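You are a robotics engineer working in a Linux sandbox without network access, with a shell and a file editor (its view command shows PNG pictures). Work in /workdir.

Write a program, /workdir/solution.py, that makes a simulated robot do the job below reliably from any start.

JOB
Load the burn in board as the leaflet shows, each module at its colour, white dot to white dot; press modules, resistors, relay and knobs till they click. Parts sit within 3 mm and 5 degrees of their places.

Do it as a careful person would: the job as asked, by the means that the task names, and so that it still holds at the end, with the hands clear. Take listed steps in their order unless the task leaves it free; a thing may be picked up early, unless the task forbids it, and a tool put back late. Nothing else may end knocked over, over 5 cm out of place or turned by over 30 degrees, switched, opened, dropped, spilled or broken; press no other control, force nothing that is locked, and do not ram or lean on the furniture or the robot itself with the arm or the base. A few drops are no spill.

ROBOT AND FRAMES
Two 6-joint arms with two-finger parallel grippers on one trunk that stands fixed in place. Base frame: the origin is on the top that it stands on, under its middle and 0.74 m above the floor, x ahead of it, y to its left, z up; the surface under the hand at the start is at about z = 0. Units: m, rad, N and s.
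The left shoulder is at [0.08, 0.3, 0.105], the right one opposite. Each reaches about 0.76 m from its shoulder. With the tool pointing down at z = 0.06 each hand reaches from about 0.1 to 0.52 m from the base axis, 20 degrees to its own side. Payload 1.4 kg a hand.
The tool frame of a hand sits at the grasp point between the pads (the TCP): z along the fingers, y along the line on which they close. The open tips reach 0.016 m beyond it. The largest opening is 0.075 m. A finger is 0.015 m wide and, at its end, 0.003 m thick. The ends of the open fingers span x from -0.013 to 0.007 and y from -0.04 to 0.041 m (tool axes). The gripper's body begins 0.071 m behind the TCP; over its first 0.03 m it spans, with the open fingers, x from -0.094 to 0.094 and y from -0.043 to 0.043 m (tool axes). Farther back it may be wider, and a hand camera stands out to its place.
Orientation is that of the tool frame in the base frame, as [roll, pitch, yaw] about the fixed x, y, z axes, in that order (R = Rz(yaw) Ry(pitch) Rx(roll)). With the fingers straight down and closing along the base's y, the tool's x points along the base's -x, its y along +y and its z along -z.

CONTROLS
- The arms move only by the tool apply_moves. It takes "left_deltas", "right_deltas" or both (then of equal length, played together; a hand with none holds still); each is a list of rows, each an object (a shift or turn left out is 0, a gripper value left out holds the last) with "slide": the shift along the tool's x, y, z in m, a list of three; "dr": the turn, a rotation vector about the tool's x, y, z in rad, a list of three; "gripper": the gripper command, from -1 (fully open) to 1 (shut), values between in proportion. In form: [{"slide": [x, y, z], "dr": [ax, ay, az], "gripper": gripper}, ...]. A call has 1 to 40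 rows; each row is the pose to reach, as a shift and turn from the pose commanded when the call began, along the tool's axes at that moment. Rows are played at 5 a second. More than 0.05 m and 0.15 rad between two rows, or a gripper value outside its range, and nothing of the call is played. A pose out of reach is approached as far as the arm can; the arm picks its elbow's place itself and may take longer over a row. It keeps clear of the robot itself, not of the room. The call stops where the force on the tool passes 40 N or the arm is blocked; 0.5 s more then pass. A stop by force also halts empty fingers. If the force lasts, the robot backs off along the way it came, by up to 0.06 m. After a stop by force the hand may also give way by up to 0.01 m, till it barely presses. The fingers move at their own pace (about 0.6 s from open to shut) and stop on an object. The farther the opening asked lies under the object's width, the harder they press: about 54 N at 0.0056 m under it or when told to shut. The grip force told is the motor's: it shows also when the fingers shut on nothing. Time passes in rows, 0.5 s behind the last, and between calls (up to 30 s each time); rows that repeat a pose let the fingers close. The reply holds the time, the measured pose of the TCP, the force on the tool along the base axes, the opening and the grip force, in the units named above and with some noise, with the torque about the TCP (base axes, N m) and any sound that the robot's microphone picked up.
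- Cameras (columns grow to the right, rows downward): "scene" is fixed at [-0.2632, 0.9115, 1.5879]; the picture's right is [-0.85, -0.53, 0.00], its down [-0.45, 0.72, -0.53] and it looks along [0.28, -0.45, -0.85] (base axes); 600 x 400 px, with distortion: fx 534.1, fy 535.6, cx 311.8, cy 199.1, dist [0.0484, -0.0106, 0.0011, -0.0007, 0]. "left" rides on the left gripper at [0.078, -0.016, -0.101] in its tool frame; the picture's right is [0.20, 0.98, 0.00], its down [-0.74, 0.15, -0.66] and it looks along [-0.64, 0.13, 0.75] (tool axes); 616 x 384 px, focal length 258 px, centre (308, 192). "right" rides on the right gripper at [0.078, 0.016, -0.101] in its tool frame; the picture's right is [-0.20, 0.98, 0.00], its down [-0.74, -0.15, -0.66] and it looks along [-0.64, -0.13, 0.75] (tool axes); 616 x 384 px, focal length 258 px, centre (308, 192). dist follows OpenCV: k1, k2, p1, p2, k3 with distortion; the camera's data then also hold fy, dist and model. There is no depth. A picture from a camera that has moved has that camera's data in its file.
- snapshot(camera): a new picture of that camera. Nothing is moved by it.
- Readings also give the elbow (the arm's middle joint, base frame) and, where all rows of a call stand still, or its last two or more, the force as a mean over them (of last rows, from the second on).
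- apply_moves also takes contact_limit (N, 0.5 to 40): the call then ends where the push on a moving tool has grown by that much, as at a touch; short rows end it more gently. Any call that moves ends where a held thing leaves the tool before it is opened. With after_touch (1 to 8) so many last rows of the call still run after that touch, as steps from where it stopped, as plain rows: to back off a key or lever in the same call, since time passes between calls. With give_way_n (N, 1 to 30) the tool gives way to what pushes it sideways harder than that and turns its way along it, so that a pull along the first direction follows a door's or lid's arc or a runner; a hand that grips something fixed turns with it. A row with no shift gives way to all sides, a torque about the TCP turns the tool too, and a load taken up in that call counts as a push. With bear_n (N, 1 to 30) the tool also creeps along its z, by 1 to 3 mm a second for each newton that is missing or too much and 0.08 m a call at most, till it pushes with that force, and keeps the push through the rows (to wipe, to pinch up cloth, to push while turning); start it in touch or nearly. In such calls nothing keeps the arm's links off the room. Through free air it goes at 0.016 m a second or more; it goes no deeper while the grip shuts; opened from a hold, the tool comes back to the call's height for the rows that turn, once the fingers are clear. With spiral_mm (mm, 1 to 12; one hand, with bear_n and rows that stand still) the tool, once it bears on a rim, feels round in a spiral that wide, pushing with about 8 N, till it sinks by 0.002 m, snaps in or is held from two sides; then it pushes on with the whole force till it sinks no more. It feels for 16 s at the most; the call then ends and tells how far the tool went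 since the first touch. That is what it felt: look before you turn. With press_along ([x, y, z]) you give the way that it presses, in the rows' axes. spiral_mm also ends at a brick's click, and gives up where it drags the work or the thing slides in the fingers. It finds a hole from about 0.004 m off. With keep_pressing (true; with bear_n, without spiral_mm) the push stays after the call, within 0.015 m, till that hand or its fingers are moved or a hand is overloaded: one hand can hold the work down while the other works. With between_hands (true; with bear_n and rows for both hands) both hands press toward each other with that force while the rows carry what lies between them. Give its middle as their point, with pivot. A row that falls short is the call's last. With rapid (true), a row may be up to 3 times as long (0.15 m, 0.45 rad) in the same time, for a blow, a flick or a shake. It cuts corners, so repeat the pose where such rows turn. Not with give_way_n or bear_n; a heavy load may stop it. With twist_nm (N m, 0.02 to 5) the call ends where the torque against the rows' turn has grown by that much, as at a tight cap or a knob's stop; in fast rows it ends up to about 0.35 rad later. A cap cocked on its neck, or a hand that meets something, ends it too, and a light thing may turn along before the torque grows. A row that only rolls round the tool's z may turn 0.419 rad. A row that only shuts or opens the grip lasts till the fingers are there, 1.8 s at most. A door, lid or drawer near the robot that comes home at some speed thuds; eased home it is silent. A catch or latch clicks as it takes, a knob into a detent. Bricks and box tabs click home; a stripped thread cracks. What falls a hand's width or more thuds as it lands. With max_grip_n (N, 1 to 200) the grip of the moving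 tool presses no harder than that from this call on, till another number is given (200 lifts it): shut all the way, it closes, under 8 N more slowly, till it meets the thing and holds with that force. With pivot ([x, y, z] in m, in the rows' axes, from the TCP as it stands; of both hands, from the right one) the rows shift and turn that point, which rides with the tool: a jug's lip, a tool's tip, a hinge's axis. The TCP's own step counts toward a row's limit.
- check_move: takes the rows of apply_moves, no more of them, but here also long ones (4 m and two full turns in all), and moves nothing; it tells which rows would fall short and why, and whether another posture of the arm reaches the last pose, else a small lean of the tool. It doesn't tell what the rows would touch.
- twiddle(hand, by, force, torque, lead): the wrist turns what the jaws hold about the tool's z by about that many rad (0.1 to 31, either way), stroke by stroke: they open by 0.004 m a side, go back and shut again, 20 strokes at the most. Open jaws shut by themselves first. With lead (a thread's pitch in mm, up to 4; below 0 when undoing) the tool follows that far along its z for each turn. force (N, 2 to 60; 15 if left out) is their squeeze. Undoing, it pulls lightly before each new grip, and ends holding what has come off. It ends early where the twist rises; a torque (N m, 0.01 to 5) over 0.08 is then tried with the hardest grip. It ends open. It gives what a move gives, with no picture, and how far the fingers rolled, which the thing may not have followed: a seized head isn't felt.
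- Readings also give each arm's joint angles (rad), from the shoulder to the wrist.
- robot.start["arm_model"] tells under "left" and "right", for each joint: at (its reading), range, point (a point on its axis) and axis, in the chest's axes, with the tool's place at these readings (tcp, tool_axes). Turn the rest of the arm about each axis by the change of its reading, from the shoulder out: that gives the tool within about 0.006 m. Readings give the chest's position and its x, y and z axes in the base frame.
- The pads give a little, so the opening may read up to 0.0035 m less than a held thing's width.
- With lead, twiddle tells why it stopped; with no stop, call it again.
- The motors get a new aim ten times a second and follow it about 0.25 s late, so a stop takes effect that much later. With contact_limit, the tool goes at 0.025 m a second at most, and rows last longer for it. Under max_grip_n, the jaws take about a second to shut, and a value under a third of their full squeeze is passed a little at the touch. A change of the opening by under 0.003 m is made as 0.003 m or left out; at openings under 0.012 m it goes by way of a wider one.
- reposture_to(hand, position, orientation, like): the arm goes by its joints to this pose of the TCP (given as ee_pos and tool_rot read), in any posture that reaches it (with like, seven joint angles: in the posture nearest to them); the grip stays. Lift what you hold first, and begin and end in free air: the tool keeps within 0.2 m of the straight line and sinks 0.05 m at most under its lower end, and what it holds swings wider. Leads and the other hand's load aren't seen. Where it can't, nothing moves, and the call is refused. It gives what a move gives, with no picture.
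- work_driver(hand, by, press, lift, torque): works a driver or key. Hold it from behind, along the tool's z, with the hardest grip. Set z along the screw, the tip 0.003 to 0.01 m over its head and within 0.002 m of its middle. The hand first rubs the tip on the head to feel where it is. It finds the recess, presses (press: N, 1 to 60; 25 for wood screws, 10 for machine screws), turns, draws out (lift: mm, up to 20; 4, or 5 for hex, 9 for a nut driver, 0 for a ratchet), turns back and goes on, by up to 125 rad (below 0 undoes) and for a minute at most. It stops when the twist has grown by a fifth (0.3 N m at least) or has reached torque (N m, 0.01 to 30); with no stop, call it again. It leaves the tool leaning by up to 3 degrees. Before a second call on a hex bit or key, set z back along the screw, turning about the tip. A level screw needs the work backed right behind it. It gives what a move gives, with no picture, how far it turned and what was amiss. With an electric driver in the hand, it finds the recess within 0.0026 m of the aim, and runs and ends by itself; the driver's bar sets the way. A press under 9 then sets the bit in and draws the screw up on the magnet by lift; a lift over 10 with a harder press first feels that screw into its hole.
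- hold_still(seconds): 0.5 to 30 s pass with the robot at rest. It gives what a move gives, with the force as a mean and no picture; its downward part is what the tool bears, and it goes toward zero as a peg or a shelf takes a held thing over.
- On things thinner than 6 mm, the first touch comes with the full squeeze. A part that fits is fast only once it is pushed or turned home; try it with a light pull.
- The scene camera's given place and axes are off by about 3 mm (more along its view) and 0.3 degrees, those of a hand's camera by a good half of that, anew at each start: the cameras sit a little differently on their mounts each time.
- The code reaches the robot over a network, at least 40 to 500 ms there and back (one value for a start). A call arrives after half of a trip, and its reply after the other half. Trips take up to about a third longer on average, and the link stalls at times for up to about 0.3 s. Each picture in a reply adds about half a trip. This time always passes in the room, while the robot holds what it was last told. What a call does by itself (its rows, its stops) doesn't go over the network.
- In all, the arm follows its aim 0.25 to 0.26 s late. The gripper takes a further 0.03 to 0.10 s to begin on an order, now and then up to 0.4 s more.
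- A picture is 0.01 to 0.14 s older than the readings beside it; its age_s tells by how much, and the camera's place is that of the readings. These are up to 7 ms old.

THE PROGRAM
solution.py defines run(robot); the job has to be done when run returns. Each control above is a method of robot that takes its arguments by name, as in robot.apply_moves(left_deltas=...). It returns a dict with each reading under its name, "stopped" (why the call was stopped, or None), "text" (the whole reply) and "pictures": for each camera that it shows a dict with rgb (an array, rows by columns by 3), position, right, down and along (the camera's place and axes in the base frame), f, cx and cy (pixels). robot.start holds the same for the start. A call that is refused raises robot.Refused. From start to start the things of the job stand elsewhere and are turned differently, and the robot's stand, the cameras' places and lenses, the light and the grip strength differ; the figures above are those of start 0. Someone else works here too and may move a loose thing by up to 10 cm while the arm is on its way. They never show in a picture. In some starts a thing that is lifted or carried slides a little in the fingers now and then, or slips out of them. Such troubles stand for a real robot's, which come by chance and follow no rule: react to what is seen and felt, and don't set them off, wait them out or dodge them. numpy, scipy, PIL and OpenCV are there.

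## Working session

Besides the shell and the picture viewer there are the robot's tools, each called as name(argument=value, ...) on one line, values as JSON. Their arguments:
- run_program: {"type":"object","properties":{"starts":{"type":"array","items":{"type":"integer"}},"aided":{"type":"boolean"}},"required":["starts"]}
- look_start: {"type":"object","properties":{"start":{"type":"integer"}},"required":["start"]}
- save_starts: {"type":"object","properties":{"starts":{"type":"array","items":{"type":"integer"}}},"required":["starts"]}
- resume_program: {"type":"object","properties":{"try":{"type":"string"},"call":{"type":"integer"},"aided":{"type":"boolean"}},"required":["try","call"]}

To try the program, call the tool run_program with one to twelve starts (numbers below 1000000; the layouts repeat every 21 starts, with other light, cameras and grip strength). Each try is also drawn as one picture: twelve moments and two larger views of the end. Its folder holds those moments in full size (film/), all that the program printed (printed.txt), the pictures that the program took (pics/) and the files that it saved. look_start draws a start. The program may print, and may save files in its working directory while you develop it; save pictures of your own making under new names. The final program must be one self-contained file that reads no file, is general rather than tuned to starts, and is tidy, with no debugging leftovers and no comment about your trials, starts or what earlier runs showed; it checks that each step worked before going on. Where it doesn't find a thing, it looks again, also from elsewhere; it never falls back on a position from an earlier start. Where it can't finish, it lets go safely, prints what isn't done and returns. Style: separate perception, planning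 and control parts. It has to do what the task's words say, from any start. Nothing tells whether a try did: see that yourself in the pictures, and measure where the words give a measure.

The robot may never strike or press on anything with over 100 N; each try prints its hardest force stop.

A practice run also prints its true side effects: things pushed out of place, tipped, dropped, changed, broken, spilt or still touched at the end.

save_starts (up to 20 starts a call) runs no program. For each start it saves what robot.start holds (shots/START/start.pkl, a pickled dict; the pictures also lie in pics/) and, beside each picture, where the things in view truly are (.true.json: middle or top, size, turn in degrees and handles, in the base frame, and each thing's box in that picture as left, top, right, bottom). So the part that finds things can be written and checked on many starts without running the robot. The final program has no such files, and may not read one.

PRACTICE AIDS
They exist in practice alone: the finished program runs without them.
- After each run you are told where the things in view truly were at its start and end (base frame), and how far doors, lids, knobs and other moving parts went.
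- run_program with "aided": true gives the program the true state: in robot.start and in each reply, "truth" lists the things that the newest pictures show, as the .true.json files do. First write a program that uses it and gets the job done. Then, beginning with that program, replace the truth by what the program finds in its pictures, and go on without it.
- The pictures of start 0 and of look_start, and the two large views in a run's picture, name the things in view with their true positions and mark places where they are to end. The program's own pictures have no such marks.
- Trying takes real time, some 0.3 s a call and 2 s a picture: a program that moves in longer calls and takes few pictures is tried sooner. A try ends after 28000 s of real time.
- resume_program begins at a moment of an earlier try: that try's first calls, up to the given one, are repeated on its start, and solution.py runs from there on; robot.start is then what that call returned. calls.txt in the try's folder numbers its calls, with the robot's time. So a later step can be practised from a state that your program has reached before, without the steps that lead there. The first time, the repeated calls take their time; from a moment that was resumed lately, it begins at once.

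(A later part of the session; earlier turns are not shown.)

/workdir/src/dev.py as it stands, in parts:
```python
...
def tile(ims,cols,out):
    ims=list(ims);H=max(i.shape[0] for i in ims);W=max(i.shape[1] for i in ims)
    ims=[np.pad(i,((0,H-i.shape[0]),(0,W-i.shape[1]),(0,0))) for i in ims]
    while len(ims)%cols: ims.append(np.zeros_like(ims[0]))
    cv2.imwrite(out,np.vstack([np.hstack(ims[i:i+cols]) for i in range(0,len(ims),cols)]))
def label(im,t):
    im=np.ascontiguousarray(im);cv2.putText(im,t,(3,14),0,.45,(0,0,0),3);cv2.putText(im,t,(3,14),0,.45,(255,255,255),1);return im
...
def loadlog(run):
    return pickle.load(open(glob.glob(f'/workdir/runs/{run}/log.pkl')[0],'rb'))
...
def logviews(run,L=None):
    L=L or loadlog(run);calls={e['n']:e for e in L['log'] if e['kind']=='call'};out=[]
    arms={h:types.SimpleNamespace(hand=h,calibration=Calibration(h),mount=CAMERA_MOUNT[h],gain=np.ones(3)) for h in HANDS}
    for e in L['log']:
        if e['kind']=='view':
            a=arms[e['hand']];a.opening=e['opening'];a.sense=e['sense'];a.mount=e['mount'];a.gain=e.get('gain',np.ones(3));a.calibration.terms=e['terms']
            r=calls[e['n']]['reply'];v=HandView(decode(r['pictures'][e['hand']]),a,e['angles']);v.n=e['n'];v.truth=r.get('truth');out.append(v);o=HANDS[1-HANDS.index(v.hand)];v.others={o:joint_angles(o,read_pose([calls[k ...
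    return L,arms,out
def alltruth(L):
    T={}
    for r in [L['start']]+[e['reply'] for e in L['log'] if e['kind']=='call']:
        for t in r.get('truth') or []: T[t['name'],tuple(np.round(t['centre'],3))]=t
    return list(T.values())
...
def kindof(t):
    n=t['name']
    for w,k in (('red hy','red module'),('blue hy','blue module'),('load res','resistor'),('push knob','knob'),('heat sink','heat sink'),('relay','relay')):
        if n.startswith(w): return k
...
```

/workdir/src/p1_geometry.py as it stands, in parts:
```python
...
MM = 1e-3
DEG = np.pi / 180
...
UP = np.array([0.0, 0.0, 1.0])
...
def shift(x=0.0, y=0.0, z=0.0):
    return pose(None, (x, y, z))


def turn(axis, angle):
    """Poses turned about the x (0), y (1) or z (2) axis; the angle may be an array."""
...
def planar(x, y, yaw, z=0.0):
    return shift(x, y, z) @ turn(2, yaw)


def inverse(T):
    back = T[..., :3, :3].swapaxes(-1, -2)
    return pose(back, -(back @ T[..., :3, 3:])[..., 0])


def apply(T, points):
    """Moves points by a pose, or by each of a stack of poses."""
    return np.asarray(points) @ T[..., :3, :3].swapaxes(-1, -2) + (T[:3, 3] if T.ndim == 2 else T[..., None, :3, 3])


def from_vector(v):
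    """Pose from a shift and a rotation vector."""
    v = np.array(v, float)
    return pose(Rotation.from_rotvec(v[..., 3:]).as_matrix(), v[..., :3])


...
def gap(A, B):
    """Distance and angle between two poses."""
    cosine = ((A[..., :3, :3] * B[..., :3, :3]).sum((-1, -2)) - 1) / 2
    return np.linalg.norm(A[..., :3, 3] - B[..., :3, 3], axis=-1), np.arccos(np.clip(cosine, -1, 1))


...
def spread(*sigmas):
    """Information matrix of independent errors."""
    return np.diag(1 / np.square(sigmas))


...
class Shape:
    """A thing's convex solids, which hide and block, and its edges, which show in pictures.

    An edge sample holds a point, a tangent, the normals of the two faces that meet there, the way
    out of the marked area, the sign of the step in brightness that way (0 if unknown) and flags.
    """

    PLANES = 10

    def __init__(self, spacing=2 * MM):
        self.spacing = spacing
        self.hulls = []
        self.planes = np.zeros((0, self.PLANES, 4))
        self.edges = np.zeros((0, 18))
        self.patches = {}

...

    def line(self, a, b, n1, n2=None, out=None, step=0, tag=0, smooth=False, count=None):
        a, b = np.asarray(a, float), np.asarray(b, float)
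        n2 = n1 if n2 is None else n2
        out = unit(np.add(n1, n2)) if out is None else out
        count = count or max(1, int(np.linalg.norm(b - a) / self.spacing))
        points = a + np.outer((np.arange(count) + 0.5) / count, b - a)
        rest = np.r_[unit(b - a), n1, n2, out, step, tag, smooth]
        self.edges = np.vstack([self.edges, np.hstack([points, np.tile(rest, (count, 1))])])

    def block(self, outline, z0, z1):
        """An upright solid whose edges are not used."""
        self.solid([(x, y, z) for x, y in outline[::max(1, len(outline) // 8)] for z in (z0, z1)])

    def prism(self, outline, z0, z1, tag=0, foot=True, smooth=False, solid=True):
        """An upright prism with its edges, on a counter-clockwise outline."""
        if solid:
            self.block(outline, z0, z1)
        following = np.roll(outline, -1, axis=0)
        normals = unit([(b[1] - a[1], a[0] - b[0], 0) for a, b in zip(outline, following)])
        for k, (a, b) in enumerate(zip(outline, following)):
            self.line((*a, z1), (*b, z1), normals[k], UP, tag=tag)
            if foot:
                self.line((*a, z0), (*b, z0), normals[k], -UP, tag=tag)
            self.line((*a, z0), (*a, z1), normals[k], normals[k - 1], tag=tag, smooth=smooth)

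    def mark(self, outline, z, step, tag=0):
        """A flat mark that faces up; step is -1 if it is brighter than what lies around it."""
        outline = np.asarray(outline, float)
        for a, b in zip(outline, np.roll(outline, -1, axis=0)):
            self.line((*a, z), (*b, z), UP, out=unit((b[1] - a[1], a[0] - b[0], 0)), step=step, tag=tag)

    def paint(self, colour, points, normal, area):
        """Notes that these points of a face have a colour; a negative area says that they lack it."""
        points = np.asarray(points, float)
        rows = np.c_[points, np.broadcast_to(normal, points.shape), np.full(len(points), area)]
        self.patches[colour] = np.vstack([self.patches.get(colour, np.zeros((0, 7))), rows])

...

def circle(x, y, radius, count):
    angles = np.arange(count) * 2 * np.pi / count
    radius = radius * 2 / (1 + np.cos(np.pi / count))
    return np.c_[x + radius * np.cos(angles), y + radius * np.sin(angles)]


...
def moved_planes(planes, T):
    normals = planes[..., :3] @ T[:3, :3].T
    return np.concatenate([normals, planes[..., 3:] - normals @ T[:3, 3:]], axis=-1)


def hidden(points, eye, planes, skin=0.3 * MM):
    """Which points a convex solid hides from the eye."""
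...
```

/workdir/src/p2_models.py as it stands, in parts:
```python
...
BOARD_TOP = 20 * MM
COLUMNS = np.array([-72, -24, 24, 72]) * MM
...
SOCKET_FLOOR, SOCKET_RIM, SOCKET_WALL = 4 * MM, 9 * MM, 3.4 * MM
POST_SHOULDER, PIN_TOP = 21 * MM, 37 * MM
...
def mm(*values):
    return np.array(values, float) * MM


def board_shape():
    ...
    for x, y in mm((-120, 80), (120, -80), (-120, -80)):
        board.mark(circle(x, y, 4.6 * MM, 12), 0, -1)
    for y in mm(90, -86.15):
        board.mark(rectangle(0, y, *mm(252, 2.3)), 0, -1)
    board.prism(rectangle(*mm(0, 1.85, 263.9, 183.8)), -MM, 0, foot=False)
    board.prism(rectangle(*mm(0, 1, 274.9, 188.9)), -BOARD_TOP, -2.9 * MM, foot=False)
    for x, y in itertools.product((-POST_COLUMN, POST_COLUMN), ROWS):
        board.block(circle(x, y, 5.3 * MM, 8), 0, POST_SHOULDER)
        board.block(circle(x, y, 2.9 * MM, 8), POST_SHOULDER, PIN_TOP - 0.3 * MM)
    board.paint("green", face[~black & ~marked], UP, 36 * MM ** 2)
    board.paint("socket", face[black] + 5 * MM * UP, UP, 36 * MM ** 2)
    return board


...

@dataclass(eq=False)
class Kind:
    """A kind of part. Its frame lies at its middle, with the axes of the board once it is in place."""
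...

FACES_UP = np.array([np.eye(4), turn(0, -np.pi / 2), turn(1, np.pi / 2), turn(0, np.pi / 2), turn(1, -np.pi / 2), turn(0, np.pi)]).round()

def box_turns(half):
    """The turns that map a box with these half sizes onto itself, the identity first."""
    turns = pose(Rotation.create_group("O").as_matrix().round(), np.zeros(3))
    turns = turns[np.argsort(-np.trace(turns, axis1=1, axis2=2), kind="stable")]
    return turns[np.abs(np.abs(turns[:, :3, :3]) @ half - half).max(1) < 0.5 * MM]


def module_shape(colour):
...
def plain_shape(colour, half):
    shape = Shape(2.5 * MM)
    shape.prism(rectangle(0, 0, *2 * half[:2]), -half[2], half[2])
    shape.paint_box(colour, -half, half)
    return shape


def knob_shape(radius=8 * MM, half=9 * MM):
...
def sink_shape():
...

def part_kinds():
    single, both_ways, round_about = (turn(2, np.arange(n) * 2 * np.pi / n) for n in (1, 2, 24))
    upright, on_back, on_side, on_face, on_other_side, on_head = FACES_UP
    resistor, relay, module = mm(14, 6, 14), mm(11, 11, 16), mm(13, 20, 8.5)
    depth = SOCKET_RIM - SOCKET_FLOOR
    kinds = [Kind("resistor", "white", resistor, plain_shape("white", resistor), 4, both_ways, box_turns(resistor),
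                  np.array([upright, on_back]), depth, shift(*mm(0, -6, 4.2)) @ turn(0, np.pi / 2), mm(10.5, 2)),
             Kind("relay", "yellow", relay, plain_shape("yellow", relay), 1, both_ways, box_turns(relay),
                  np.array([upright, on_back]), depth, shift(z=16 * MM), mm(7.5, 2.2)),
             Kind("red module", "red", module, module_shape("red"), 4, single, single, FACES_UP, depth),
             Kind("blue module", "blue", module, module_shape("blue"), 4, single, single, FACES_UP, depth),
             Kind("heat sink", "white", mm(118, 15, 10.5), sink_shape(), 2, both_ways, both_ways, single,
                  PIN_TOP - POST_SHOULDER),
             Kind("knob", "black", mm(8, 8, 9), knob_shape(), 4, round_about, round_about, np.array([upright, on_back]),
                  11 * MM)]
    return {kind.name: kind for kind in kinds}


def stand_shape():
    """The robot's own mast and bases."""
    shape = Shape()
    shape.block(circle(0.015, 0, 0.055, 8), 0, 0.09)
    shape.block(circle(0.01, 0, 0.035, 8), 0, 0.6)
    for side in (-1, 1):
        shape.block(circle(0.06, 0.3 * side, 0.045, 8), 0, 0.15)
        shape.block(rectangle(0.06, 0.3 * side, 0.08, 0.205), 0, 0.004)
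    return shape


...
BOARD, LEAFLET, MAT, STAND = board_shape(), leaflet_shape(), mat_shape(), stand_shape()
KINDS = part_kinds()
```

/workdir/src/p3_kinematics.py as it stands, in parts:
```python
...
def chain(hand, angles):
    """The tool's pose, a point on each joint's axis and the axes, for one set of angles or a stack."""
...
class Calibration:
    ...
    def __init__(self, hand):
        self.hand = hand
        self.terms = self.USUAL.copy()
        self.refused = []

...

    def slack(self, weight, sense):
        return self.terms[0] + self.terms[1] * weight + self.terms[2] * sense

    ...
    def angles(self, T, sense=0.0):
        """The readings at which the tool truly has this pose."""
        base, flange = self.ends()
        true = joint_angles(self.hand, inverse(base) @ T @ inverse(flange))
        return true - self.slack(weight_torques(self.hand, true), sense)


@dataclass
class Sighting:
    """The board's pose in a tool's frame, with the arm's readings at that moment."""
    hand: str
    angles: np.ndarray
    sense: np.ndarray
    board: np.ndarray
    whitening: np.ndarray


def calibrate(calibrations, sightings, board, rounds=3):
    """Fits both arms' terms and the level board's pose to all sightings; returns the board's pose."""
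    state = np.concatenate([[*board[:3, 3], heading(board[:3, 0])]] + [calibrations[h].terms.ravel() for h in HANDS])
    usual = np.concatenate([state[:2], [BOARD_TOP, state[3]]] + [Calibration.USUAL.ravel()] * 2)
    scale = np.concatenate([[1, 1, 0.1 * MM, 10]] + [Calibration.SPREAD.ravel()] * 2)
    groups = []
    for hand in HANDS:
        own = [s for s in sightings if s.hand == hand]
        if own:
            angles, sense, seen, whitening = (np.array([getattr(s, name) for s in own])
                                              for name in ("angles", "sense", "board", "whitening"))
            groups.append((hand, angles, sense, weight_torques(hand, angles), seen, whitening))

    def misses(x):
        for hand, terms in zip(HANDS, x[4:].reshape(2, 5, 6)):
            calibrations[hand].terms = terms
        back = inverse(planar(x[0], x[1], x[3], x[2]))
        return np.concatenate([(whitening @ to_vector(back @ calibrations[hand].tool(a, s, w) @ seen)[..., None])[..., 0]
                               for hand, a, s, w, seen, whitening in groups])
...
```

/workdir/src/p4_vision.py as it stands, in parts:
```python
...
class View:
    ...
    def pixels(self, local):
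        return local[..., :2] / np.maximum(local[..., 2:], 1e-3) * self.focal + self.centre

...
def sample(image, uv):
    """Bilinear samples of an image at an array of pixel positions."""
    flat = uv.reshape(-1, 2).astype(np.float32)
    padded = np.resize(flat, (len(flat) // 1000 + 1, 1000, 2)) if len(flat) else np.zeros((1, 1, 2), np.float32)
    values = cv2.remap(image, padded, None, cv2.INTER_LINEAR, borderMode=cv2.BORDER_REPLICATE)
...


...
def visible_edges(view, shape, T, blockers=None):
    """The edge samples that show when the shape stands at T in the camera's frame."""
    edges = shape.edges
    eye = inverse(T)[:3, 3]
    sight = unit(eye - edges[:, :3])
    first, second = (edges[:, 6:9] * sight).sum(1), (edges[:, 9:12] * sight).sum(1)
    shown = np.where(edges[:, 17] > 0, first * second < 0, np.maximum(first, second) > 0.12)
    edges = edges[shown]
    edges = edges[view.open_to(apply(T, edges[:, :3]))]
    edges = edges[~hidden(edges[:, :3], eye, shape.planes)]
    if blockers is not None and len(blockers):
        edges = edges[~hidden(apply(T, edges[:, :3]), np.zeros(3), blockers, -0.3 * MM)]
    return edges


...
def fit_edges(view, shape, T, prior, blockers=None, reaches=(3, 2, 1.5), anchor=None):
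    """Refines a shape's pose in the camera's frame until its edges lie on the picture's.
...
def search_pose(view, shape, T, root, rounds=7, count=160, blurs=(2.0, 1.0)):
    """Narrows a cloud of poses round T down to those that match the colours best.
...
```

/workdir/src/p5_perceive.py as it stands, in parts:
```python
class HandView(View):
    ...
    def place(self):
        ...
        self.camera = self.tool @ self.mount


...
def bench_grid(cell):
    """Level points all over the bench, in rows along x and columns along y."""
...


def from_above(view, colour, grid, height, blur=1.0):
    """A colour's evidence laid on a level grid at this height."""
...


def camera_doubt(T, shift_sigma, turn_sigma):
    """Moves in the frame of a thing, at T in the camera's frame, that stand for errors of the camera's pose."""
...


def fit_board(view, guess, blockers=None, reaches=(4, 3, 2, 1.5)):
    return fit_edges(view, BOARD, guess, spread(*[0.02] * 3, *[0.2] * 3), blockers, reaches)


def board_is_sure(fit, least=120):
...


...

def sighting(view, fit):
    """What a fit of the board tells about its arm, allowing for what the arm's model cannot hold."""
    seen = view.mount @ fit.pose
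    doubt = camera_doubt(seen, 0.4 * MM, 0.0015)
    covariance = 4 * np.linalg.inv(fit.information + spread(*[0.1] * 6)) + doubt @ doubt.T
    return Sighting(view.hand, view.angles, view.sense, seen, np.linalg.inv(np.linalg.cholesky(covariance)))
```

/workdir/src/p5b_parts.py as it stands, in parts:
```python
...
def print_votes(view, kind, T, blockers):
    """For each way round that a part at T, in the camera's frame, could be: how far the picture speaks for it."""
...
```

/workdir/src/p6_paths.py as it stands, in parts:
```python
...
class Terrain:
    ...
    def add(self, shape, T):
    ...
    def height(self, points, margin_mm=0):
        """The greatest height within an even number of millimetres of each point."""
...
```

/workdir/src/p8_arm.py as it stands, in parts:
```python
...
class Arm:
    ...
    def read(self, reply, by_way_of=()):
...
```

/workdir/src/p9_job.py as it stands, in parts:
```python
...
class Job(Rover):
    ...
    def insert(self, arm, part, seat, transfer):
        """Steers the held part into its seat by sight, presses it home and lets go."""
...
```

View /workdir/start0/pics/000_scene.png

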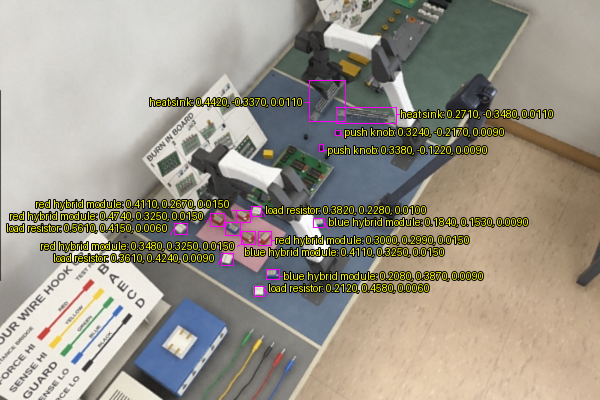

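```bash
cd /workdir; python - <<'E'
import sys;sys.path.insert(0,'/workdir/src')
from dev import *
# the leaflet, rectified from survey views
L,arms,vs=logviews('013_start0')
P=[e for e in L['log'] if e['kind']=='plan'][0]
F=P['leaflet'];lean=np.array([.5,0,.866])
u,w=np.meshgrid(np.arange(210,-210,-.4),np.arange(300,0,-.4))
pts=apply(F,mm(0,0,5)+(w[...,None]*lean+u[...,None]*np.array([0,1,0]))*MM)
best=np.zeros(u.shape);im=np.zeros(u.shape+(3,))
for v in vs[:30]:
    l=apply(inverse(v.camera),pts);uv=v.pixels(l);ww=sample(v.free,uv)*(l[...,2]>.03)/np.maximum(l[...,2],.03)
    m=ww>best;im[m]=sample(v.rgb,uv)[m];best[m]=ww[m]
cv2.imwrite('tmp/a.png',np.clip(im[...,::-1],0,255).astype(np.uint8))
E
ls tmp/o_* | head -2; ls start0/pics; ls runs/004_start0 runs/003_start0 runs/002_start1
```

```text
tmp/o_008_start0.png
tmp/o_008_start5.png
000_left.json
000_left.png
000_right.json
000_right.png
000_scene.json
000_scene.png
runs/002_start1:
pics

runs/003_start0:
calls.txt
film
film.png
log.pkl
pics
printed.txt
solution.py

runs/004_start0:
calls.txt
film
film.png
log.pkl
pics
printed.txt
solution.py
x
```

View /workdir/tmp/a.png

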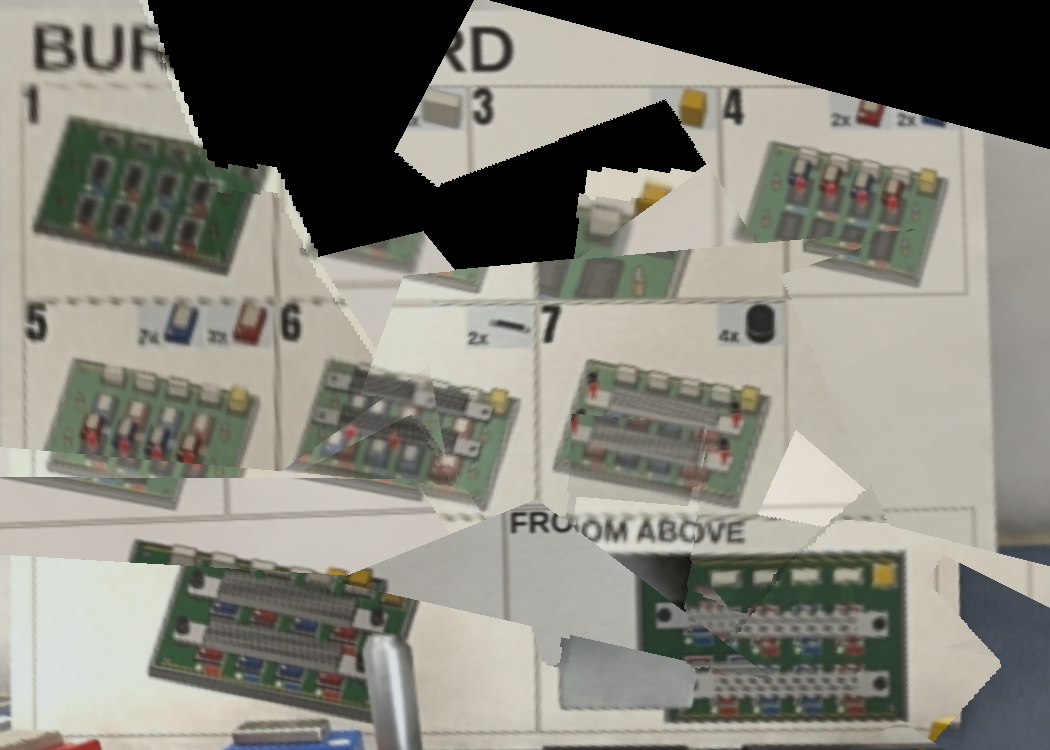

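```bash
cd /workdir; for r in 011_start0 013_start5 013_start24; do echo == $r; grep -v "stops so far" runs/$r/printed.txt | cut -c1-170 | grep -A3 -E "^(relay|resistor)" | head -24; done
```

```text
== 011_start0
resistor 1
   call 51 apply_moves {'left hand out of reach, approached as far as the arm can': "row 8 (row 8: the arm would meet the robot's body; short by 0.019 m and 0.0 rad)"}
   the left arm stopped: ["row 8 (row 8: the arm would meet the robot's body; short by 0.019 m and 0.0 rad)"]
   call 55 apply_moves {'left hand out of reach, approached as far as the arm can': "row 1 (row 1: the arm would meet the robot's body; short by 0.016 m and 0.0 rad)"}
--
resistor 2
   call 59 apply_moves {'left hand out of reach, approached as far as the arm can': "row 1 (row 1: the arm would meet the robot's body; short by 0.018 m and 0.0 rad)"}
   the left arm stopped: ["row 1 (row 1: the arm would meet the robot's body; short by 0.018 m and 0.0 rad)"]
   call 63 apply_moves {'left hand out of reach, approached as far as the arm can': "row 1 (row 1: the arm would meet the robot's body; short by 0.02 m and 0.0 rad)"}
--
resistor 3
   call 67 apply_moves {'left hand out of reach, approached as far as the arm can': "row 2 (row 2: the arm would meet the robot's body; short by 0.027 m and 0.035 rad)"}
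   the left arm stopped: ["row 2 (row 2: the arm would meet the robot's body; short by 0.027 m and 0.035 rad)"]
   call 71 apply_moves {'left hand out of reach, approached as far as the arm can': "row 1 (row 1: the arm would meet the robot's body; short by 0.009 m and 0.017 rad)"}
--
resistor 4
   call 75 apply_moves {'left hand out of reach, approached as far as the arm can': "row 1 (row 1: the arm would meet the robot's body; short by 0.007 m and 0.0 rad)"}
   the left arm stopped: ["row 1 (row 1: the arm would meet the robot's body; short by 0.007 m and 0.0 rad)"]
   call 79 apply_moves {'left hand out of reach, approached as far as the arm can': "row 1 (row 1: the arm would meet the robot's body; short by 0.009 m and 0.0 rad)"}
--
relay 1
   ins 0.79 0.80 board 0.86 717 [-0.1  -0.35 -0.27 -0.04  0.16  0.01] near 8.5
   ins 0.84 0.80 board 0.88 696 [-0.23 -0.52 -0.24 -0.09 -0.    0.05] near 1.8
   gate [ 0.34 -0.01  7.66] down [-0.3  -0.88  0.36] F5 -3.0 (5) F10 -5.1 (10) F15 -6.7 (14)   call 127 apply_moves {'heard': 'snap'}
== 013_start5
resistor 1   the resistor does not show in the fingers
   the resistor does not show in the fingers
   the resistor does not show in the fingers
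   the resistor does not show in the fingers
resistor 2   the resistor does not show in the fingers
   the resistor does not show in the fingers
   the resistor does not show in the fingers
   the resistor does not show in the fingers
resistor 3   the resistor does not show in the fingers
   the resistor does not show in the fingers
   the resistor does not show in the fingers
   the resistor does not show in the fingers
resistor 4   the resistor does not show in the fingers
   the resistor does not show in the fingers
   the resistor does not show in the fingers
   the resistor does not show in the fingers
relay 1   g [0.3 0.1 8.1] d [-1.  -0.8  1.5] b [-2.7  0.5 -2.7] F12 F18 F24 F30 clicks 0 seen 1.64 [0.1 0.1 0.2]
blue module 1   g [-0.5 -0.2  8.3] d [-0.8  0.9  1.2] b [-0.   0.5  0.7] F12 F18 clicks 1 seen 1.29 [-0.1  0.  -0. ]
red module 1   g [0.2 0.1 6.4] d [-0.2 -0.8  2.2] b [-0.  -0.6 -0.1] F12 F18 F24 clicks 1 seen 1.33 [-0.1  0.   0.2]
blue module 2   g [0.8 0.6 5.9] d [-0.1  0.1  0.6] b [ 0.1 -0.5 -0.4] F12 F18 clicks 1 seen 1.34 [-0.1  0.  -0.1]
== 013_start24
resistor 1   the resistor does not show in the fingers
   the resistor does not show in the fingers
   the resistor does not show in the fingers
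   the resistor does not show in the fingers
resistor 2   the resistor does not show in the fingers
   the resistor does not show in the fingers
   the resistor does not show in the fingers
   the resistor does not show in the fingers
resistor 3   the resistor does not show in the fingers
   the resistor does not show in the fingers
   the resistor does not show in the fingers
   the resistor does not show in the fingers
resistor 4   the resistor does not show in the fingers
   the resistor does not show in the fingers
   the resistor does not show in the fingers
   the resistor does not show in the fingers
relay 1   g [-0.2 -0.1  8. ] d [ 1.1 -0.4  0.8] b [ 1.7 -0.3 -0. ] F12 F18 clicks 1 seen 1.90 [-0.  -0.  -0.4]
blue module 1   the blue module is not where it was
   the blue module is not where it was
   the blue module is not where it was
```

```bash
cd /workdir; cat > tmp/blk.py <<'E'
import sys;sys.path.insert(0,'/workdir/src')
from dev import *
rows=[]
for run in sys.argv[1:]:
    L=loadlog(run);calls={e['n']:e for e in L['log'] if e['kind']=='call'}
    for e in L['log']:
        if e['kind']=='send' and e['by']=='ease_to':
            r=calls[e['n']]['reply'];c=e['commands'][-1];a=e['angles'];h=e['hand']
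            d,ang=gap(chain(h,c)[0],chain(h,a)[0])
            rows.append((bool(r['stopped']),d*1e3,ang,np.abs(c-a).max(),np.degrees(np.arccos(-chain(h,a)[0][2,2])),e['force'][2],str(r.get('heard')),run,e['n']))
for r in sorted(rows,key=lambda r:-r[1])[:14]: print('%s %.0fmm %.2frad joint %.2f tilt %.0f F %.0f'%r[:6],*r[6:])
E
python tmp/blk.py 011_start0 013_start0 013_start5 013_start24; cat tmp/pl.py
```

```text
True 169mm 0.50rad joint 0.24 tilt 54 F 23 None 013_start0 91
True 155mm 0.49rad joint 0.23 tilt 52 F 19 snap 013_start0 127
False 147mm 0.55rad joint 0.37 tilt 41 F 26 None 011_start0 129
False 126mm 0.47rad joint 0.31 tilt 42 F 22 None 011_start0 128
False 124mm 0.36rad joint 0.16 tilt 53 F 18 None 013_start0 90
False 111mm 0.36rad joint 0.16 tilt 52 F 15 None 013_start0 126
False 104mm 0.38rad joint 0.24 tilt 42 F 18 snap 011_start0 127
False 101mm 0.35rad joint 0.26 tilt 42 F 21 snap 013_start24 343
False 86mm 0.24rad joint 0.10 tilt 53 F 12 None 013_start0 89
False 82mm 0.21rad joint 0.14 tilt 6 F 28 None 013_start5 361
False 80mm 0.28rad joint 0.18 tilt 42 F 14 None 011_start0 126
False 78mm 0.19rad joint 0.14 tilt 2 F 28 None 011_start0 509
False 76mm 0.17rad joint 0.14 tilt 2 F 29 None 013_start5 509
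False 76mm 0.16rad joint 0.14 tilt 3 F 28 None 011_start0 273
import sys;sys.path.insert(0,'/workdir/src')
from dev import *
PARK={h: np.array([0.35 * SIDE[h], -0.65, 2.15, 1.35, 0, 0]) for h in HANDS}
def load(run):
    D=pickle.load(open(f'/workdir/tmp/sc_{run}.pkl','rb'));arms={h:types.SimpleNamespace(hand=h,calibration=Calibration(h),angles=PARK[h]) for h in HANDS}
    for h in HANDS: arms[h].calibration.terms=D['terms'][h]
    sc=Scene(arms);sc.board,sc.leaflet,sc.mat=D['board'],D['leaflet'],D['mat'];sc.bench=shift(*sc.board[:2,3]);sc.slack=0
    for n,T,m in D['parts']:
        if m<1: continue
        k=KINDS[n]
        if n=='knob': T=pose(None,T[:3,3])
        if n=='relay':
            T=[T@S for S in k.same_look if abs((T@S)[2,0])>.8][0]
        L=levelled(T)
        if gap(L,T)[1]<.12: T=L;T[2,3]=sc.support(T[:3,3])+np.abs(T[2,:3])@k.half
        sc.parts.append(Part(k,T,m))
    return sc
def terrains(sc,part):
    g=Terrain()
    for s,T in sc.things(part): g.add(s,T)
    return {None:g,**{h:Terrain(g).add(arm_shape(o,PARK[o]),np.eye(4)) for h,o in (HANDS,HANDS[::-1])}}
def desc(pl):
    o=''
    for a,b,k,d,dep in pl.chain:
        G=pl.grips.poses[d,dep];t=[np.degrees(np.arctan2((pl.places[p]@G)[2,0],-(pl.places[p]@G)[2,2])) for p in (a,b)]
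        o+='LR'[k]+('%d>%d'%(round(t[0]),round(t[1])) if abs(t[0])+abs(t[1])>3 else '')
    return o
if __name__=='__main__':
  for run in RUNS[int(sys.argv[1])::int(sys.argv[2])]:
    sc=load(run);seats=board_seats([]);out='';ts=[]
    cols='blue red blue red red blue blue red'.split()
    for s,c in zip(seats[5:13],cols): s.kind=KINDS[c+' module']
    for s in seats:
        parts=sorted([p for p in sc.parts if p.kind is s.kind and not p.seated],key=lambda p:-p.pose[1,3])
        rest=sorted([q for q in seats if q.kind is s.kind and q.part is None],key=lambda q:q.pose[0,3])
        if not parts: continue
        p=parts[min(rest.index(s),len(parts)-1)];t=time.time()
        pl=TransferPlanner(sc.arms,terrains(sc,p),s.kind,p.pose,sc.board@s.pose@s.kind.same_use);tr=pl.first_transfer();ts.append(time.time()-t)
        out+=' '+(desc(pl)+':%.1f'%tr.cost if tr else 'FAIL(%s %.2f %.2f)'%(s.kind.name,*p.pose[:2,3]));s.part=p;p.seated=True;p.pose=sc.board@s.pose
    print(run[4:],out,'t %.1f max %.1f'%(sum(ts),max(ts)),flush=True)
```

```bash
cd /workdir; cat > tmp/txt2.py <<'E'
import sys;sys.path.insert(0,'/workdir/src')
from dev import *
C=.25*MM
def lettering(text,half,th=7):
    sheet=np.zeros((80,400),np.uint8);cv2.putText(sheet,text,(10,60),cv2.FONT_HERSHEY_SIMPLEX,2,255,th)
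    x,y,w,h=cv2.boundingRect(sheet);return cv2.resize(sheet[y:y+h,x:x+w],tuple(np.round(2*half/C).astype(int)),interpolation=cv2.INTER_AREA).astype(np.float32)
def legib(v,F,half,text,th=7):
    t=np.pad(lettering(text,half,th),3)
    u,w=np.meshgrid((np.arange(t.shape[1]+18)-(t.shape[1]+17)/2)*C,-(np.arange(t.shape[0]+18)-(t.shape[0]+17)/2)*C)
    uv=v.pixels(apply(F,np.stack([u,w,0*u],-1)));g=-sample(v.rgb,uv)[...,:2].sum(-1)
    px=np.linalg.norm(uv[0,1]-uv[0,0]),np.linalg.norm(uv[1,0]-uv[0,0])
    t=cv2.GaussianBlur(t,(0,0),sigmaX=1/px[0],sigmaY=1/px[1],borderType=cv2.BORDER_CONSTANT)
    return [cv2.matchTemplate(g,x,cv2.TM_CCOEFF_NORMED).max() for x in (t,t[::-1,::-1].copy())],px[0]/C*MM,px[1]/C*MM,g
k=KINDS['relay'];ims=[]
for run in ('011_start0','013_start5','013_start24'):
    L,arms,vs=logviews(run);V={v.n:v for v in vs}
    for e in [e for e in L['log'] if e['kind']=='fit' and e['what']=='relay']:
        v=V[e['n']];vo=print_votes(v,k,e['pose'],np.zeros((0,10,4)))
        if vo.max()>.15:
            F=e['pose']@k.same_look[vo.argmax()]@k.print_frame
            s=''
            for half in (mm(7.5,2),mm(8,2),mm(8.3,2.1),mm(7.8,1.7)):
                r,a,b,g=legib(v,F,half,'RELAY');s+=' | %.2f %+.2f'%(max(r),r[0]-r[1])
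            print(run,e['n'],e['f'],'vote %.1f det %.1f %.1f'%(vo.max(),a,b),s)
            ims.append(label(cv2.cvtColor(cv2.resize(cv2.normalize(-g,None,0,255,cv2.NORM_MINMAX).astype(np.uint8),None,fx=2,fy=2),cv2.COLOR_GRAY2BGR),str(e['n'])))
tile(ims,7,'tmp/a.png')
E
python tmp/txt2.py
```

```text
011_start0 84 refit_loose vote 0.4 det 0.6 0.9  | 0.79 -0.57 | 0.77 -0.59 | 0.76 -0.60 | 0.77 -0.60
011_start0 86 refit_loose vote 0.4 det 0.6 0.9  | 0.72 -0.62 | 0.71 -0.64 | 0.71 -0.64 | 0.71 -0.65
011_start0 105 refit_loose vote 2.0 det 2.0 2.0  | 0.71 -0.36 | 0.82 -0.45 | 0.82 -0.47 | 0.77 -0.40
011_start0 116 fit_held vote 2.0 det 2.0 2.0  | 0.73 -0.18 | 0.87 -0.27 | 0.87 -0.27 | 0.80 -0.24
011_start0 120 fit_held vote 2.0 det 2.0 2.0  | 0.74 -0.17 | 0.87 -0.25 | 0.87 -0.25 | 0.81 -0.23
013_start5 10 refit_loose vote 1.3 det 0.8 1.3  | 0.82 -0.47 | 0.83 -0.51 | 0.82 -0.52 | 0.82 -0.50
013_start5 319 refit_loose vote 2.0 det 1.9 2.0  | 0.78 -0.38 | 0.83 -0.45 | 0.79 -0.46 | 0.83 -0.42
013_start5 328 fit_held vote 2.0 det 2.1 2.1  | 0.86 -0.18 | 0.87 -0.19 | 0.79 -0.16 | 0.92 -0.21
013_start5 334 refit_loose vote 2.0 det 1.3 1.6  | 0.78 +0.08 | 0.79 +0.08 | 0.78 +0.11 | 0.78 +0.06
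013_start5 344 fit_held vote 2.0 det 1.3 1.9  | 0.70 +0.45 | 0.69 +0.47 | 0.67 +0.48 | 0.68 +0.46
013_start5 352 fit_held vote 1.3 det 1.3 1.9  | 0.71 +0.43 | 0.70 +0.45 | 0.68 +0.45 | 0.69 +0.44
013_start5 365 fit_seated vote 1.3 det 1.3 1.7  | 0.85 -0.08 | 0.88 -0.09 | 0.84 -0.07 | 0.89 -0.11
013_start24 41 refit_loose vote 0.4 det 0.6 0.7  | 0.77 +0.64 | 0.75 +0.65 | 0.74 +0.64 | 0.76 +0.67
013_start24 301 refit_loose vote 1.5 det 1.7 3.4  | 0.82 -0.32 | 0.84 -0.35 | 0.79 -0.37 | 0.87 -0.34
013_start24 303 refit_loose vote 1.4 det 0.9 1.8  | 0.80 -0.50 | 0.78 -0.53 | 0.76 -0.54 | 0.79 -0.52
013_start24 312 fit_held vote 2.0 det 1.2 2.2  | 0.87 -0.24 | 0.90 -0.26 | 0.88 -0.27 | 0.91 -0.26
013_start24 317 refit_loose vote 2.0 det 2.0 2.0  | 0.77 -0.32 | 0.84 -0.38 | 0.83 -0.40 | 0.84 -0.36
013_start24 327 fit_held vote 2.0 det 2.0 2.0  | 0.85 -0.21 | 0.93 -0.25 | 0.91 -0.24 | 0.93 -0.26
013_start24 334 fit_held vote 1.7 det 2.0 2.0  | 0.84 +0.19 | 0.94 +0.24 | 0.91 +0.23 | 0.93 +0.23
013_start24 347 fit_seated vote 1.4 det 1.6 1.6  | 0.86 -0.15 | 0.92 -0.18 | 0.90 -0.17 | 0.92 -0.19
```

View /workdir/tmp/a.png

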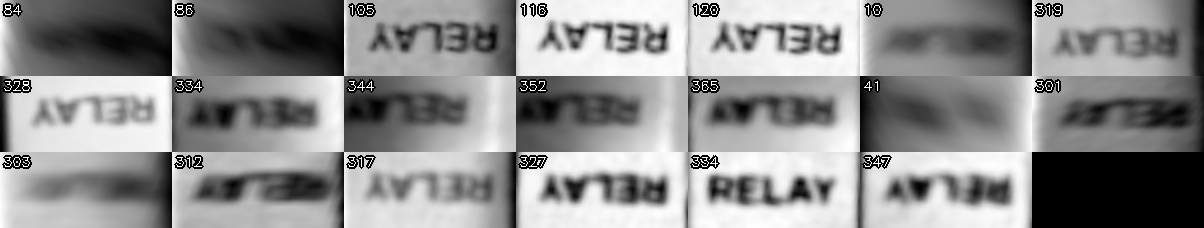

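```bash
cd /workdir; python - <<'E'
import re
s=open('tmp/txt2.py').read()
a=s.index('def legib');b=s.index("k=KINDS['relay']")
s=s[:a]+'''def legib(v,F,half,text,th=7):
    t=lettering(text,half,th)
    u,w=np.meshgrid((np.arange(t.shape[1]+36)-(t.shape[1]+35)/2)*C,-(np.arange(t.shape[0]+24)-(t.shape[0]+23)/2)*C)
    uv=v.pixels(apply(F,np.stack([u,w,0*u],-1)));g=sample(v.rgb,uv)[...,:2].sum(-1)
    g=cv2.morphologyEx(g,cv2.MORPH_CLOSE,np.ones((25,1)))-g
    px=np.linalg.norm(uv[0,1]-uv[0,0]),np.linalg.norm(uv[1,0]-uv[0,0])
    t=cv2.GaussianBlur(np.pad(t,8),(0,0),sigmaX=1/px[0],sigmaY=1/px[1])
    t,g2=[(x-cv2.GaussianBlur(x,(0,0),SIG)) for x in (t,g)];t=t[8:-8,8:-8]
    return [cv2.matchTemplate(g2,np.ascontiguousarray(x),cv2.TM_CCOEFF_NORMED).max() for x in (t,t[::-1,::-1])],px[0]/C*MM,px[1]/C*MM,g
SIG=5
'''+s[b:]
s=s.replace('(mm(7.5,2),mm(8,2),mm(8.3,2.1),mm(7.8,1.7))','(mm(7.9,1.7),mm(8.1,1.8),mm(8.1,1.6))')
open('tmp/txt2.py','w').write(s)
E
python tmp/txt2.py | cut -c5-
```

```text
start0 84 refit_loose vote 0.4 det 0.6 0.9  | 0.70 -0.16 | 0.69 -0.18 | 0.68 -0.18
start0 86 refit_loose vote 0.4 det 0.6 0.9  | 0.47 -0.01 | 0.47 -0.02 | 0.45 +0.01
start0 105 refit_loose vote 2.0 det 2.0 2.0  | 0.76 -0.36 | 0.82 -0.42 | 0.80 -0.39
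start0 116 fit_held vote 2.0 det 2.0 2.0  | 0.73 -0.37 | 0.80 -0.43 | 0.78 -0.40
start0 120 fit_held vote 2.0 det 2.0 2.0  | 0.73 -0.34 | 0.81 -0.40 | 0.78 -0.36
start5 10 refit_loose vote 1.3 det 0.8 1.3  | 0.91 -0.24 | 0.89 -0.23 | 0.88 -0.22
start5 319 refit_loose vote 2.0 det 1.9 2.0  | 0.92 -0.42 | 0.90 -0.42 | 0.89 -0.39
start5 328 fit_held vote 2.0 det 2.1 2.1  | 0.90 -0.43 | 0.84 -0.40 | 0.83 -0.37
start5 334 refit_loose vote 2.0 det 1.3 1.6  | 0.87 -0.35 | 0.89 -0.36 | 0.88 -0.35
start5 344 fit_held vote 2.0 det 1.3 1.9  | 0.88 -0.36 | 0.85 -0.35 | 0.82 -0.32
start5 352 fit_held vote 1.3 det 1.3 1.9  | 0.88 -0.36 | 0.87 -0.37 | 0.85 -0.35
start5 365 fit_seated vote 1.3 det 1.3 1.7  | 0.91 -0.36 | 0.92 -0.37 | 0.91 -0.35
start24 41 refit_loose vote 0.4 det 0.6 0.7  | 0.61 +0.14 | 0.58 +0.14 | 0.58 +0.15
start24 301 refit_loose vote 1.5 det 1.7 3.4  | 0.79 -0.35 | 0.78 -0.35 | 0.79 -0.31
start24 303 refit_loose vote 1.4 det 0.9 1.8  | 0.84 -0.43 | 0.83 -0.43 | 0.88 -0.44
start24 312 fit_held vote 2.0 det 1.2 2.2  | 0.82 -0.43 | 0.84 -0.42 | 0.84 -0.40
start24 317 refit_loose vote 2.0 det 2.0 2.0  | 0.88 -0.34 | 0.91 -0.36 | 0.92 -0.35
start24 327 fit_held vote 2.0 det 2.0 2.0  | 0.90 -0.41 | 0.93 -0.44 | 0.93 -0.43
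start24 334 fit_held vote 1.7 det 2.0 2.0  | 0.90 +0.39 | 0.93 +0.41 | 0.92 +0.40
start24 347 fit_seated vote 1.4 det 1.6 1.6  | 0.91 -0.40 | 0.91 -0.40 | 0.92 -0.40
```

```bash
cd /workdir; python - <<'E'
import sys;sys.path.insert(0,'/workdir/src')
from dev import *
for run in ('013_start0',):
  L=loadlog(run)
  for e in L['log']:
    if e['kind']=='plan' and e['transfer'] and e['n']<130:
        t=e['transfer'];k=KINDS[e['parts'][e['part']][0]]
        print(e['n'],e['seat'],t['final'],np.round(e['votes'],1),(inverse(e['board'])@t['target']@k.same_look[np.argmax(e['votes'])])[:3,:3].round(0).ravel())
E
```

```text
49 resistor 1 False [-1.8 -1.1 -1.7  0.   3.3  0.   0.   0. ] [ 1.  0.  1. -1. -0.  1. -0. -1. -0.]
62 resistor 1 True [-2.8 -2.1 -2.7  0.   5.3  0.   0.   0. ] [1. 0. 0. 0. 1. 0. 0. 0. 1.]
65 resistor 1 True [-3.8 -3.  -3.7  0.   7.3  0.   0.   0. ] [ 1.  0. -0.  0.  1.  0. -0.  0.  1.]
98 resistor 1 True [-3.8 -3.  -3.7  0.   7.3  0.   0.   0. ] [ 1.  0. -0.  0.  1.  0. -0.  0.  1.]
```

```bash
cd /workdir; python - <<'E'
import sys;sys.path.insert(0,'/workdir/src')
from dev import *
import collections
for run in ('011_start0','013_start5','013_start24'):
  L=loadlog(run);T=alltruth(L)
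  print(run,collections.Counter(t['name'] for t in T))
  for t in T:
    if kindof(t) is None: print('  ',{k:v for k,v in t.items() if k!='box'})
E
```

```text
011_start0 Counter({'red hybrid module': 54, 'blue hybrid module': 33, 'push knob': 22, 'load resistor': 5, 'heat sink': 2})
013_start5 Counter({'load resistor': 96, 'red hybrid module': 61, 'heat sink': 45, 'blue hybrid module': 45, 'push knob': 2})
013_start24 Counter({'load resistor': 87, 'push knob': 45, 'heat sink': 41, 'blue hybrid module': 36, 'red hybrid module': 34})
```

```bash
cd /workdir; cp -r src src_bak1; python - <<'E'
import re
def sub(f,a,b,n=1):
    s=open(f).read();assert s.count(a)>=1,(f,a);open(f,'w').write(s.replace(a,b) if n==0 else s.replace(a,b,n))
# ---- p1: tags out, include in
f='src/p1_geometry.py'
sub(f,'''the sign of the step in brightness that way (0 if unknown) and flags.
''','''the sign of the step in brightness that way (0 if unknown), and whether
    it lies on a round face, where it shows only as part of the outline.
''')
sub(f,'np.zeros((0, 18))','np.zeros((0, 17))')
sub(f,'step=0, tag=0, smooth','step=0, smooth');sub(f,'out, step, tag, smooth]','out, step, smooth]')
sub(f,'z0, z1, tag=0, foot','z0, z1, foot');sub(f,', tag=tag','',0);sub(f,'step, tag=0)','step)')
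sub(f,'''

def circle(''','''
    def include(self, other, T):
        """Takes in another shape that stands at T; what lies under that loses its colour."""
        planes, turned = moved_planes(other.planes, T), np.kron(np.eye(5), T[:3, :3].T)
        for colour, rows in self.patches.items():
            self.patches[colour] = rows[~hidden(rows[:, :3], 10 * UP, planes, -MM)]
        for colour, rows in other.patches.items():
            self.paint(colour, apply(T, rows[:, :3]), rows[:, 3:6] @ T[:3, :3].T, rows[:, 6])
        edges = np.c_[apply(T, other.edges[:, :3]), other.edges[:, 3:15] @ turned[3:, 3:], other.edges[:, 15:]]
        self.edges, self.planes = np.vstack([self.edges, edges]), np.concatenate([self.planes, planes])
        self.hulls += [apply(T, corners) for corners in other.hulls]


def circle(''')
sub(f,'''        planes, turned = moved_planes(other.planes, T), np.kron(np.eye(5), T[:3, :3].T)''','''        planes, turned = moved_planes(other.planes, T), np.kron(np.eye(4), T[:3, :3].T)''')
sub(f,'turned[3:, 3:]','turned')
sub('src/p4_vision.py','edges[:, 17] > 0','edges[:, 16] > 0')
# ---- p2
f='src/p2_models.py'
sub(f,'''        board.block(circle(x, y, 2.9 * MM, 8), POST_SHOULDER, PIN_TOP - 0.3 * MM)
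''','''        board.block(circle(x, y, 2.9 * MM, 8), POST_SHOULDER, PIN_TOP - 0.3 * MM)
''')
s=open(f).read()
a=s.index('@dataclass(eq=False)\nclass Kind');b=s.index('FACES_UP =')
s=s[:a]+'''@dataclass
class Lettering:
    """A line of print on a part: its frame, with z out of the face, and its half length and height."""
    text: str
    frame: np.ndarray
    half: np.ndarray


@dataclass(eq=False)
class Kind:
    """A kind of part. Its frame lies at its middle, with the axes of the board once it is in place.

    same_use holds the turns after which it still fits its seat, same_look those that only its print
    tells apart, lies the ways it can lie on the bench; entry is how far it goes into its seat.
    """
    name: str
    colour: str
    half: np.ndarray
    shape: Shape
    count: int
    same_use: np.ndarray
    same_look: np.ndarray
    lies: np.ndarray
    entry: float
    lettering: Lettering = None


'''+s[b:]
a=s.index('def part_kinds');b=s.index('def stand_shape')
s=s[:a]+'''def part_kinds():
    single, both_ways, round_about = (turn(2, np.arange(n) * 2 * np.pi / n) for n in (1, 2, 24))
    resistor, relay, module, knob, sink = mm((14, 6, 14), (11, 11, 16), (13, 20, 8.5), (8, 8, 9), (118, 15, 10.5))
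    depth, two_ways = SOCKET_RIM - SOCKET_FLOOR, FACES_UP[:2]
    return (Kind("resistor", "white", resistor, plain_shape("white", resistor), 4, single, box_turns(resistor), two_ways,
                 depth, Lettering("5W 47R", shift(*mm(0, -6, 4.2)) @ turn(0, np.pi / 2), mm(10.5, 2))),
            Kind("relay", "yellow", relay, plain_shape("yellow", relay), 1, single, box_turns(relay), two_ways,
                 depth, Lettering("RELAY", shift(z=16 * MM), mm(8, 1.85))),
            Kind("red module", "red", module, module_shape("red"), 4, single, single, FACES_UP, depth),
            Kind("blue module", "blue", module, module_shape("blue"), 4, single, single, FACES_UP, depth),
            Kind("heat sink", "white", sink, sink_shape(), 2, both_ways, both_ways, single, PIN_TOP - POST_SHOULDER),
            Kind("knob", "black", knob, knob_shape(), 4, round_about, round_about, two_ways, 11 * MM))


'''+s[b:]
s=s.replace('KINDS = part_kinds()','RESISTOR, RELAY, RED_MODULE, BLUE_MODULE, SINK, KNOB = part_kinds()\nMODULES = (RED_MODULE, BLUE_MODULE)\nKINDS = (SINK, *MODULES, RELAY, RESISTOR, KNOB)')
open(f,'w').write(s)
# ---- p3
f='src/p3_kinematics.py'
s=open(f).read()
a=s.index('        self.refused = []');b=s.index('    def slack(')
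s=s[:a]+'''        self.shunned = []

    def dislike(self, angles):
        """For each posture, how many of those in which something went wrong lie near it."""
        return sum((np.abs(angles - shunned).max(-1) < 0.25 for shunned in self.shunned), np.zeros(angles.shape[:-1]))

'''+s[b:]
open(f,'w').write(s)
# ---- p5
f='src/p5_perceive.py'
s=open(f).read()
a=s.index('def fit_board');b=s.index('def sighting')
s=s[:a]+'''def board_is_sure(fit, least=70):
    return fit.quality > 0.52 and fit.count > least


def search_board(view, shape, guess, slack, blockers=None):
    """Fits the board near a guess, in the camera's frame, that may be off by slack times a few millimetres."""
    def fit_from(start, reaches):
        return fit_edges(view, shape, start, spread(*[0.02] * 3, *[0.2] * 3), blockers, reaches)

    root = np.hstack([np.diag([2 * MM, 2 * MM, 0, 0, 0, 0.006])[:, [0, 1, 5]], camera_doubt(guess, MM, 0.007)]) * slack
    rng, best = np.random.default_rng(0), fit_from(guess, (4, 3, 2, 1.5))
    for attempt in range(6):
        if best.quality > 0.72:
            break
        start = guess @ from_vector(root @ rng.standard_normal(9) * 0.7 * (attempt > 0))
        near = search_pose(view, shape, start, root, rounds=12, count=160, blurs=(5, 3, 2, 1))
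        best = max(best, fit_from(near, (5, 4, 3, 2, 1.5, 1.5)), key=lambda fit: fit.quality)
    if slack > 2 and board_is_sure(best):
        others = [fit_from(best.pose @ shift(x), (2, 1.5)) for x in (COLUMNS[:2] - COLUMNS[1::-1])]
        best = max([best] + others, key=lambda fit: fit.quality)
    return best


def find_board(view, shape):
    """Seeks the board all over the bench in one picture; gives its fit, or None."""
    cell, size = 6 * MM, 29
    grid = bench_grid(cell)
    tops = {colour: rows[rows[:, 5] > 0.5] for colour, rows in shape.patches.items()}
    seen = {colour: from_above(view, colour, grid, BOARD_TOP + rows[:, 2].mean(), 2.0).astype(np.float32)
            for colour, rows in tops.items() if len(rows)}
    peaks = []
    for yaw in np.arange(0, 360, 6) * DEG:
        score = 0
        for colour in seen:
            cells = np.round(apply(turn(2, yaw), tops[colour][:, :3])[:, :2] / cell).astype(int) + size
            kernel = np.zeros((2 * size + 1, 2 * size + 1), np.float32)
            np.add.at(kernel, tuple(cells.T), tops[colour][:, 6])
            score = score + cv2.filter2D(seen[colour], -1, kernel, borderType=cv2.BORDER_CONSTANT)
        peaks.append((score.max(), *grid.reshape(-1, 3)[score.argmax(), :2], yaw))
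    best = max(peaks)
    if best[0] < 0.12 * sum(rows[:, 6].sum() for rows in tops.values()):
        return None
    opposite = max(peak for peak in peaks if np.cos(peak[3] - best[3]) < -0.9)
    fits = [search_board(view, shape, inverse(view.camera) @ planar(x, y, yaw, BOARD_TOP), 4) for _, x, y, yaw in (best, opposite)]
    best = max(fits, key=lambda fit: fit.quality)
    return best if best.quality > 0.68 and best.count > 400 else None


'''+s[b:]
open(f,'w').write(s)
E
grep -n "KINDS\|kind.name\|print_frame\|print_half\|allows\|refused" src/p[5-8]*.py | cut -c1-120
```

```text
src/p5b_parts.py:41:    return [Seat(f"{name} {1 + [other[0] for other in places[:k]].count(name)}", KINDS[name], shift(
src/p5b_parts.py:155:    if kind.name == "heat sink":
src/p5b_parts.py:199:    if kind.name == "heat sink":
src/p5b_parts.py:204:        if "module" in kind.name:
src/p5b_parts.py:222:            if kind.name == "heat sink":
src/p5b_parts.py:239:    if kind.print_frame is None:
src/p5b_parts.py:242:    points = np.c_[along.ravel() * kind.print_half[0], across.ravel() * kind.print_half[1], 0 * alo
src/p5b_parts.py:243:    for k, face in enumerate(T @ kind.same_look @ kind.print_frame):
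src/p5b_parts.py:280:        swing = 0.03 if kind.name == "heat sink" else 0.06
src/p6_paths.py:89:        good = (joint_room(angles) > 0.01) & self.calibration.allows(angles)
src/p7_grips.py:19:        sink = kind.name == "heat sink"
src/p7_grips.py:20:        axes = (1,) if sink or kind.name == "knob" else (0, 1) if "module" in kind.name else (0, 1, 2
src/p7_grips.py:31:        top = np.array([1, 1, 3.5 * MM if "module" in kind.name else 1])
src/p7_grips.py:87:        self.sources = source @ (kind.same_use if kind.name == "knob" else np.eye(4)[None])
src/p7_grips.py:90:        self.prices = np.concatenate([self.first_prices(self.sources, 0.0, 0.2), self.first_prices(go
src/p7_grips.py:111:            prices[place, k, direction] += np.where((room > 0.035) & arm.calibration.allows(angles),
src/p8_arm.py:79:                    self.calibration.refused += [batch[-1]] + [batch[row - 1] for row in rows[:1] if ef
```

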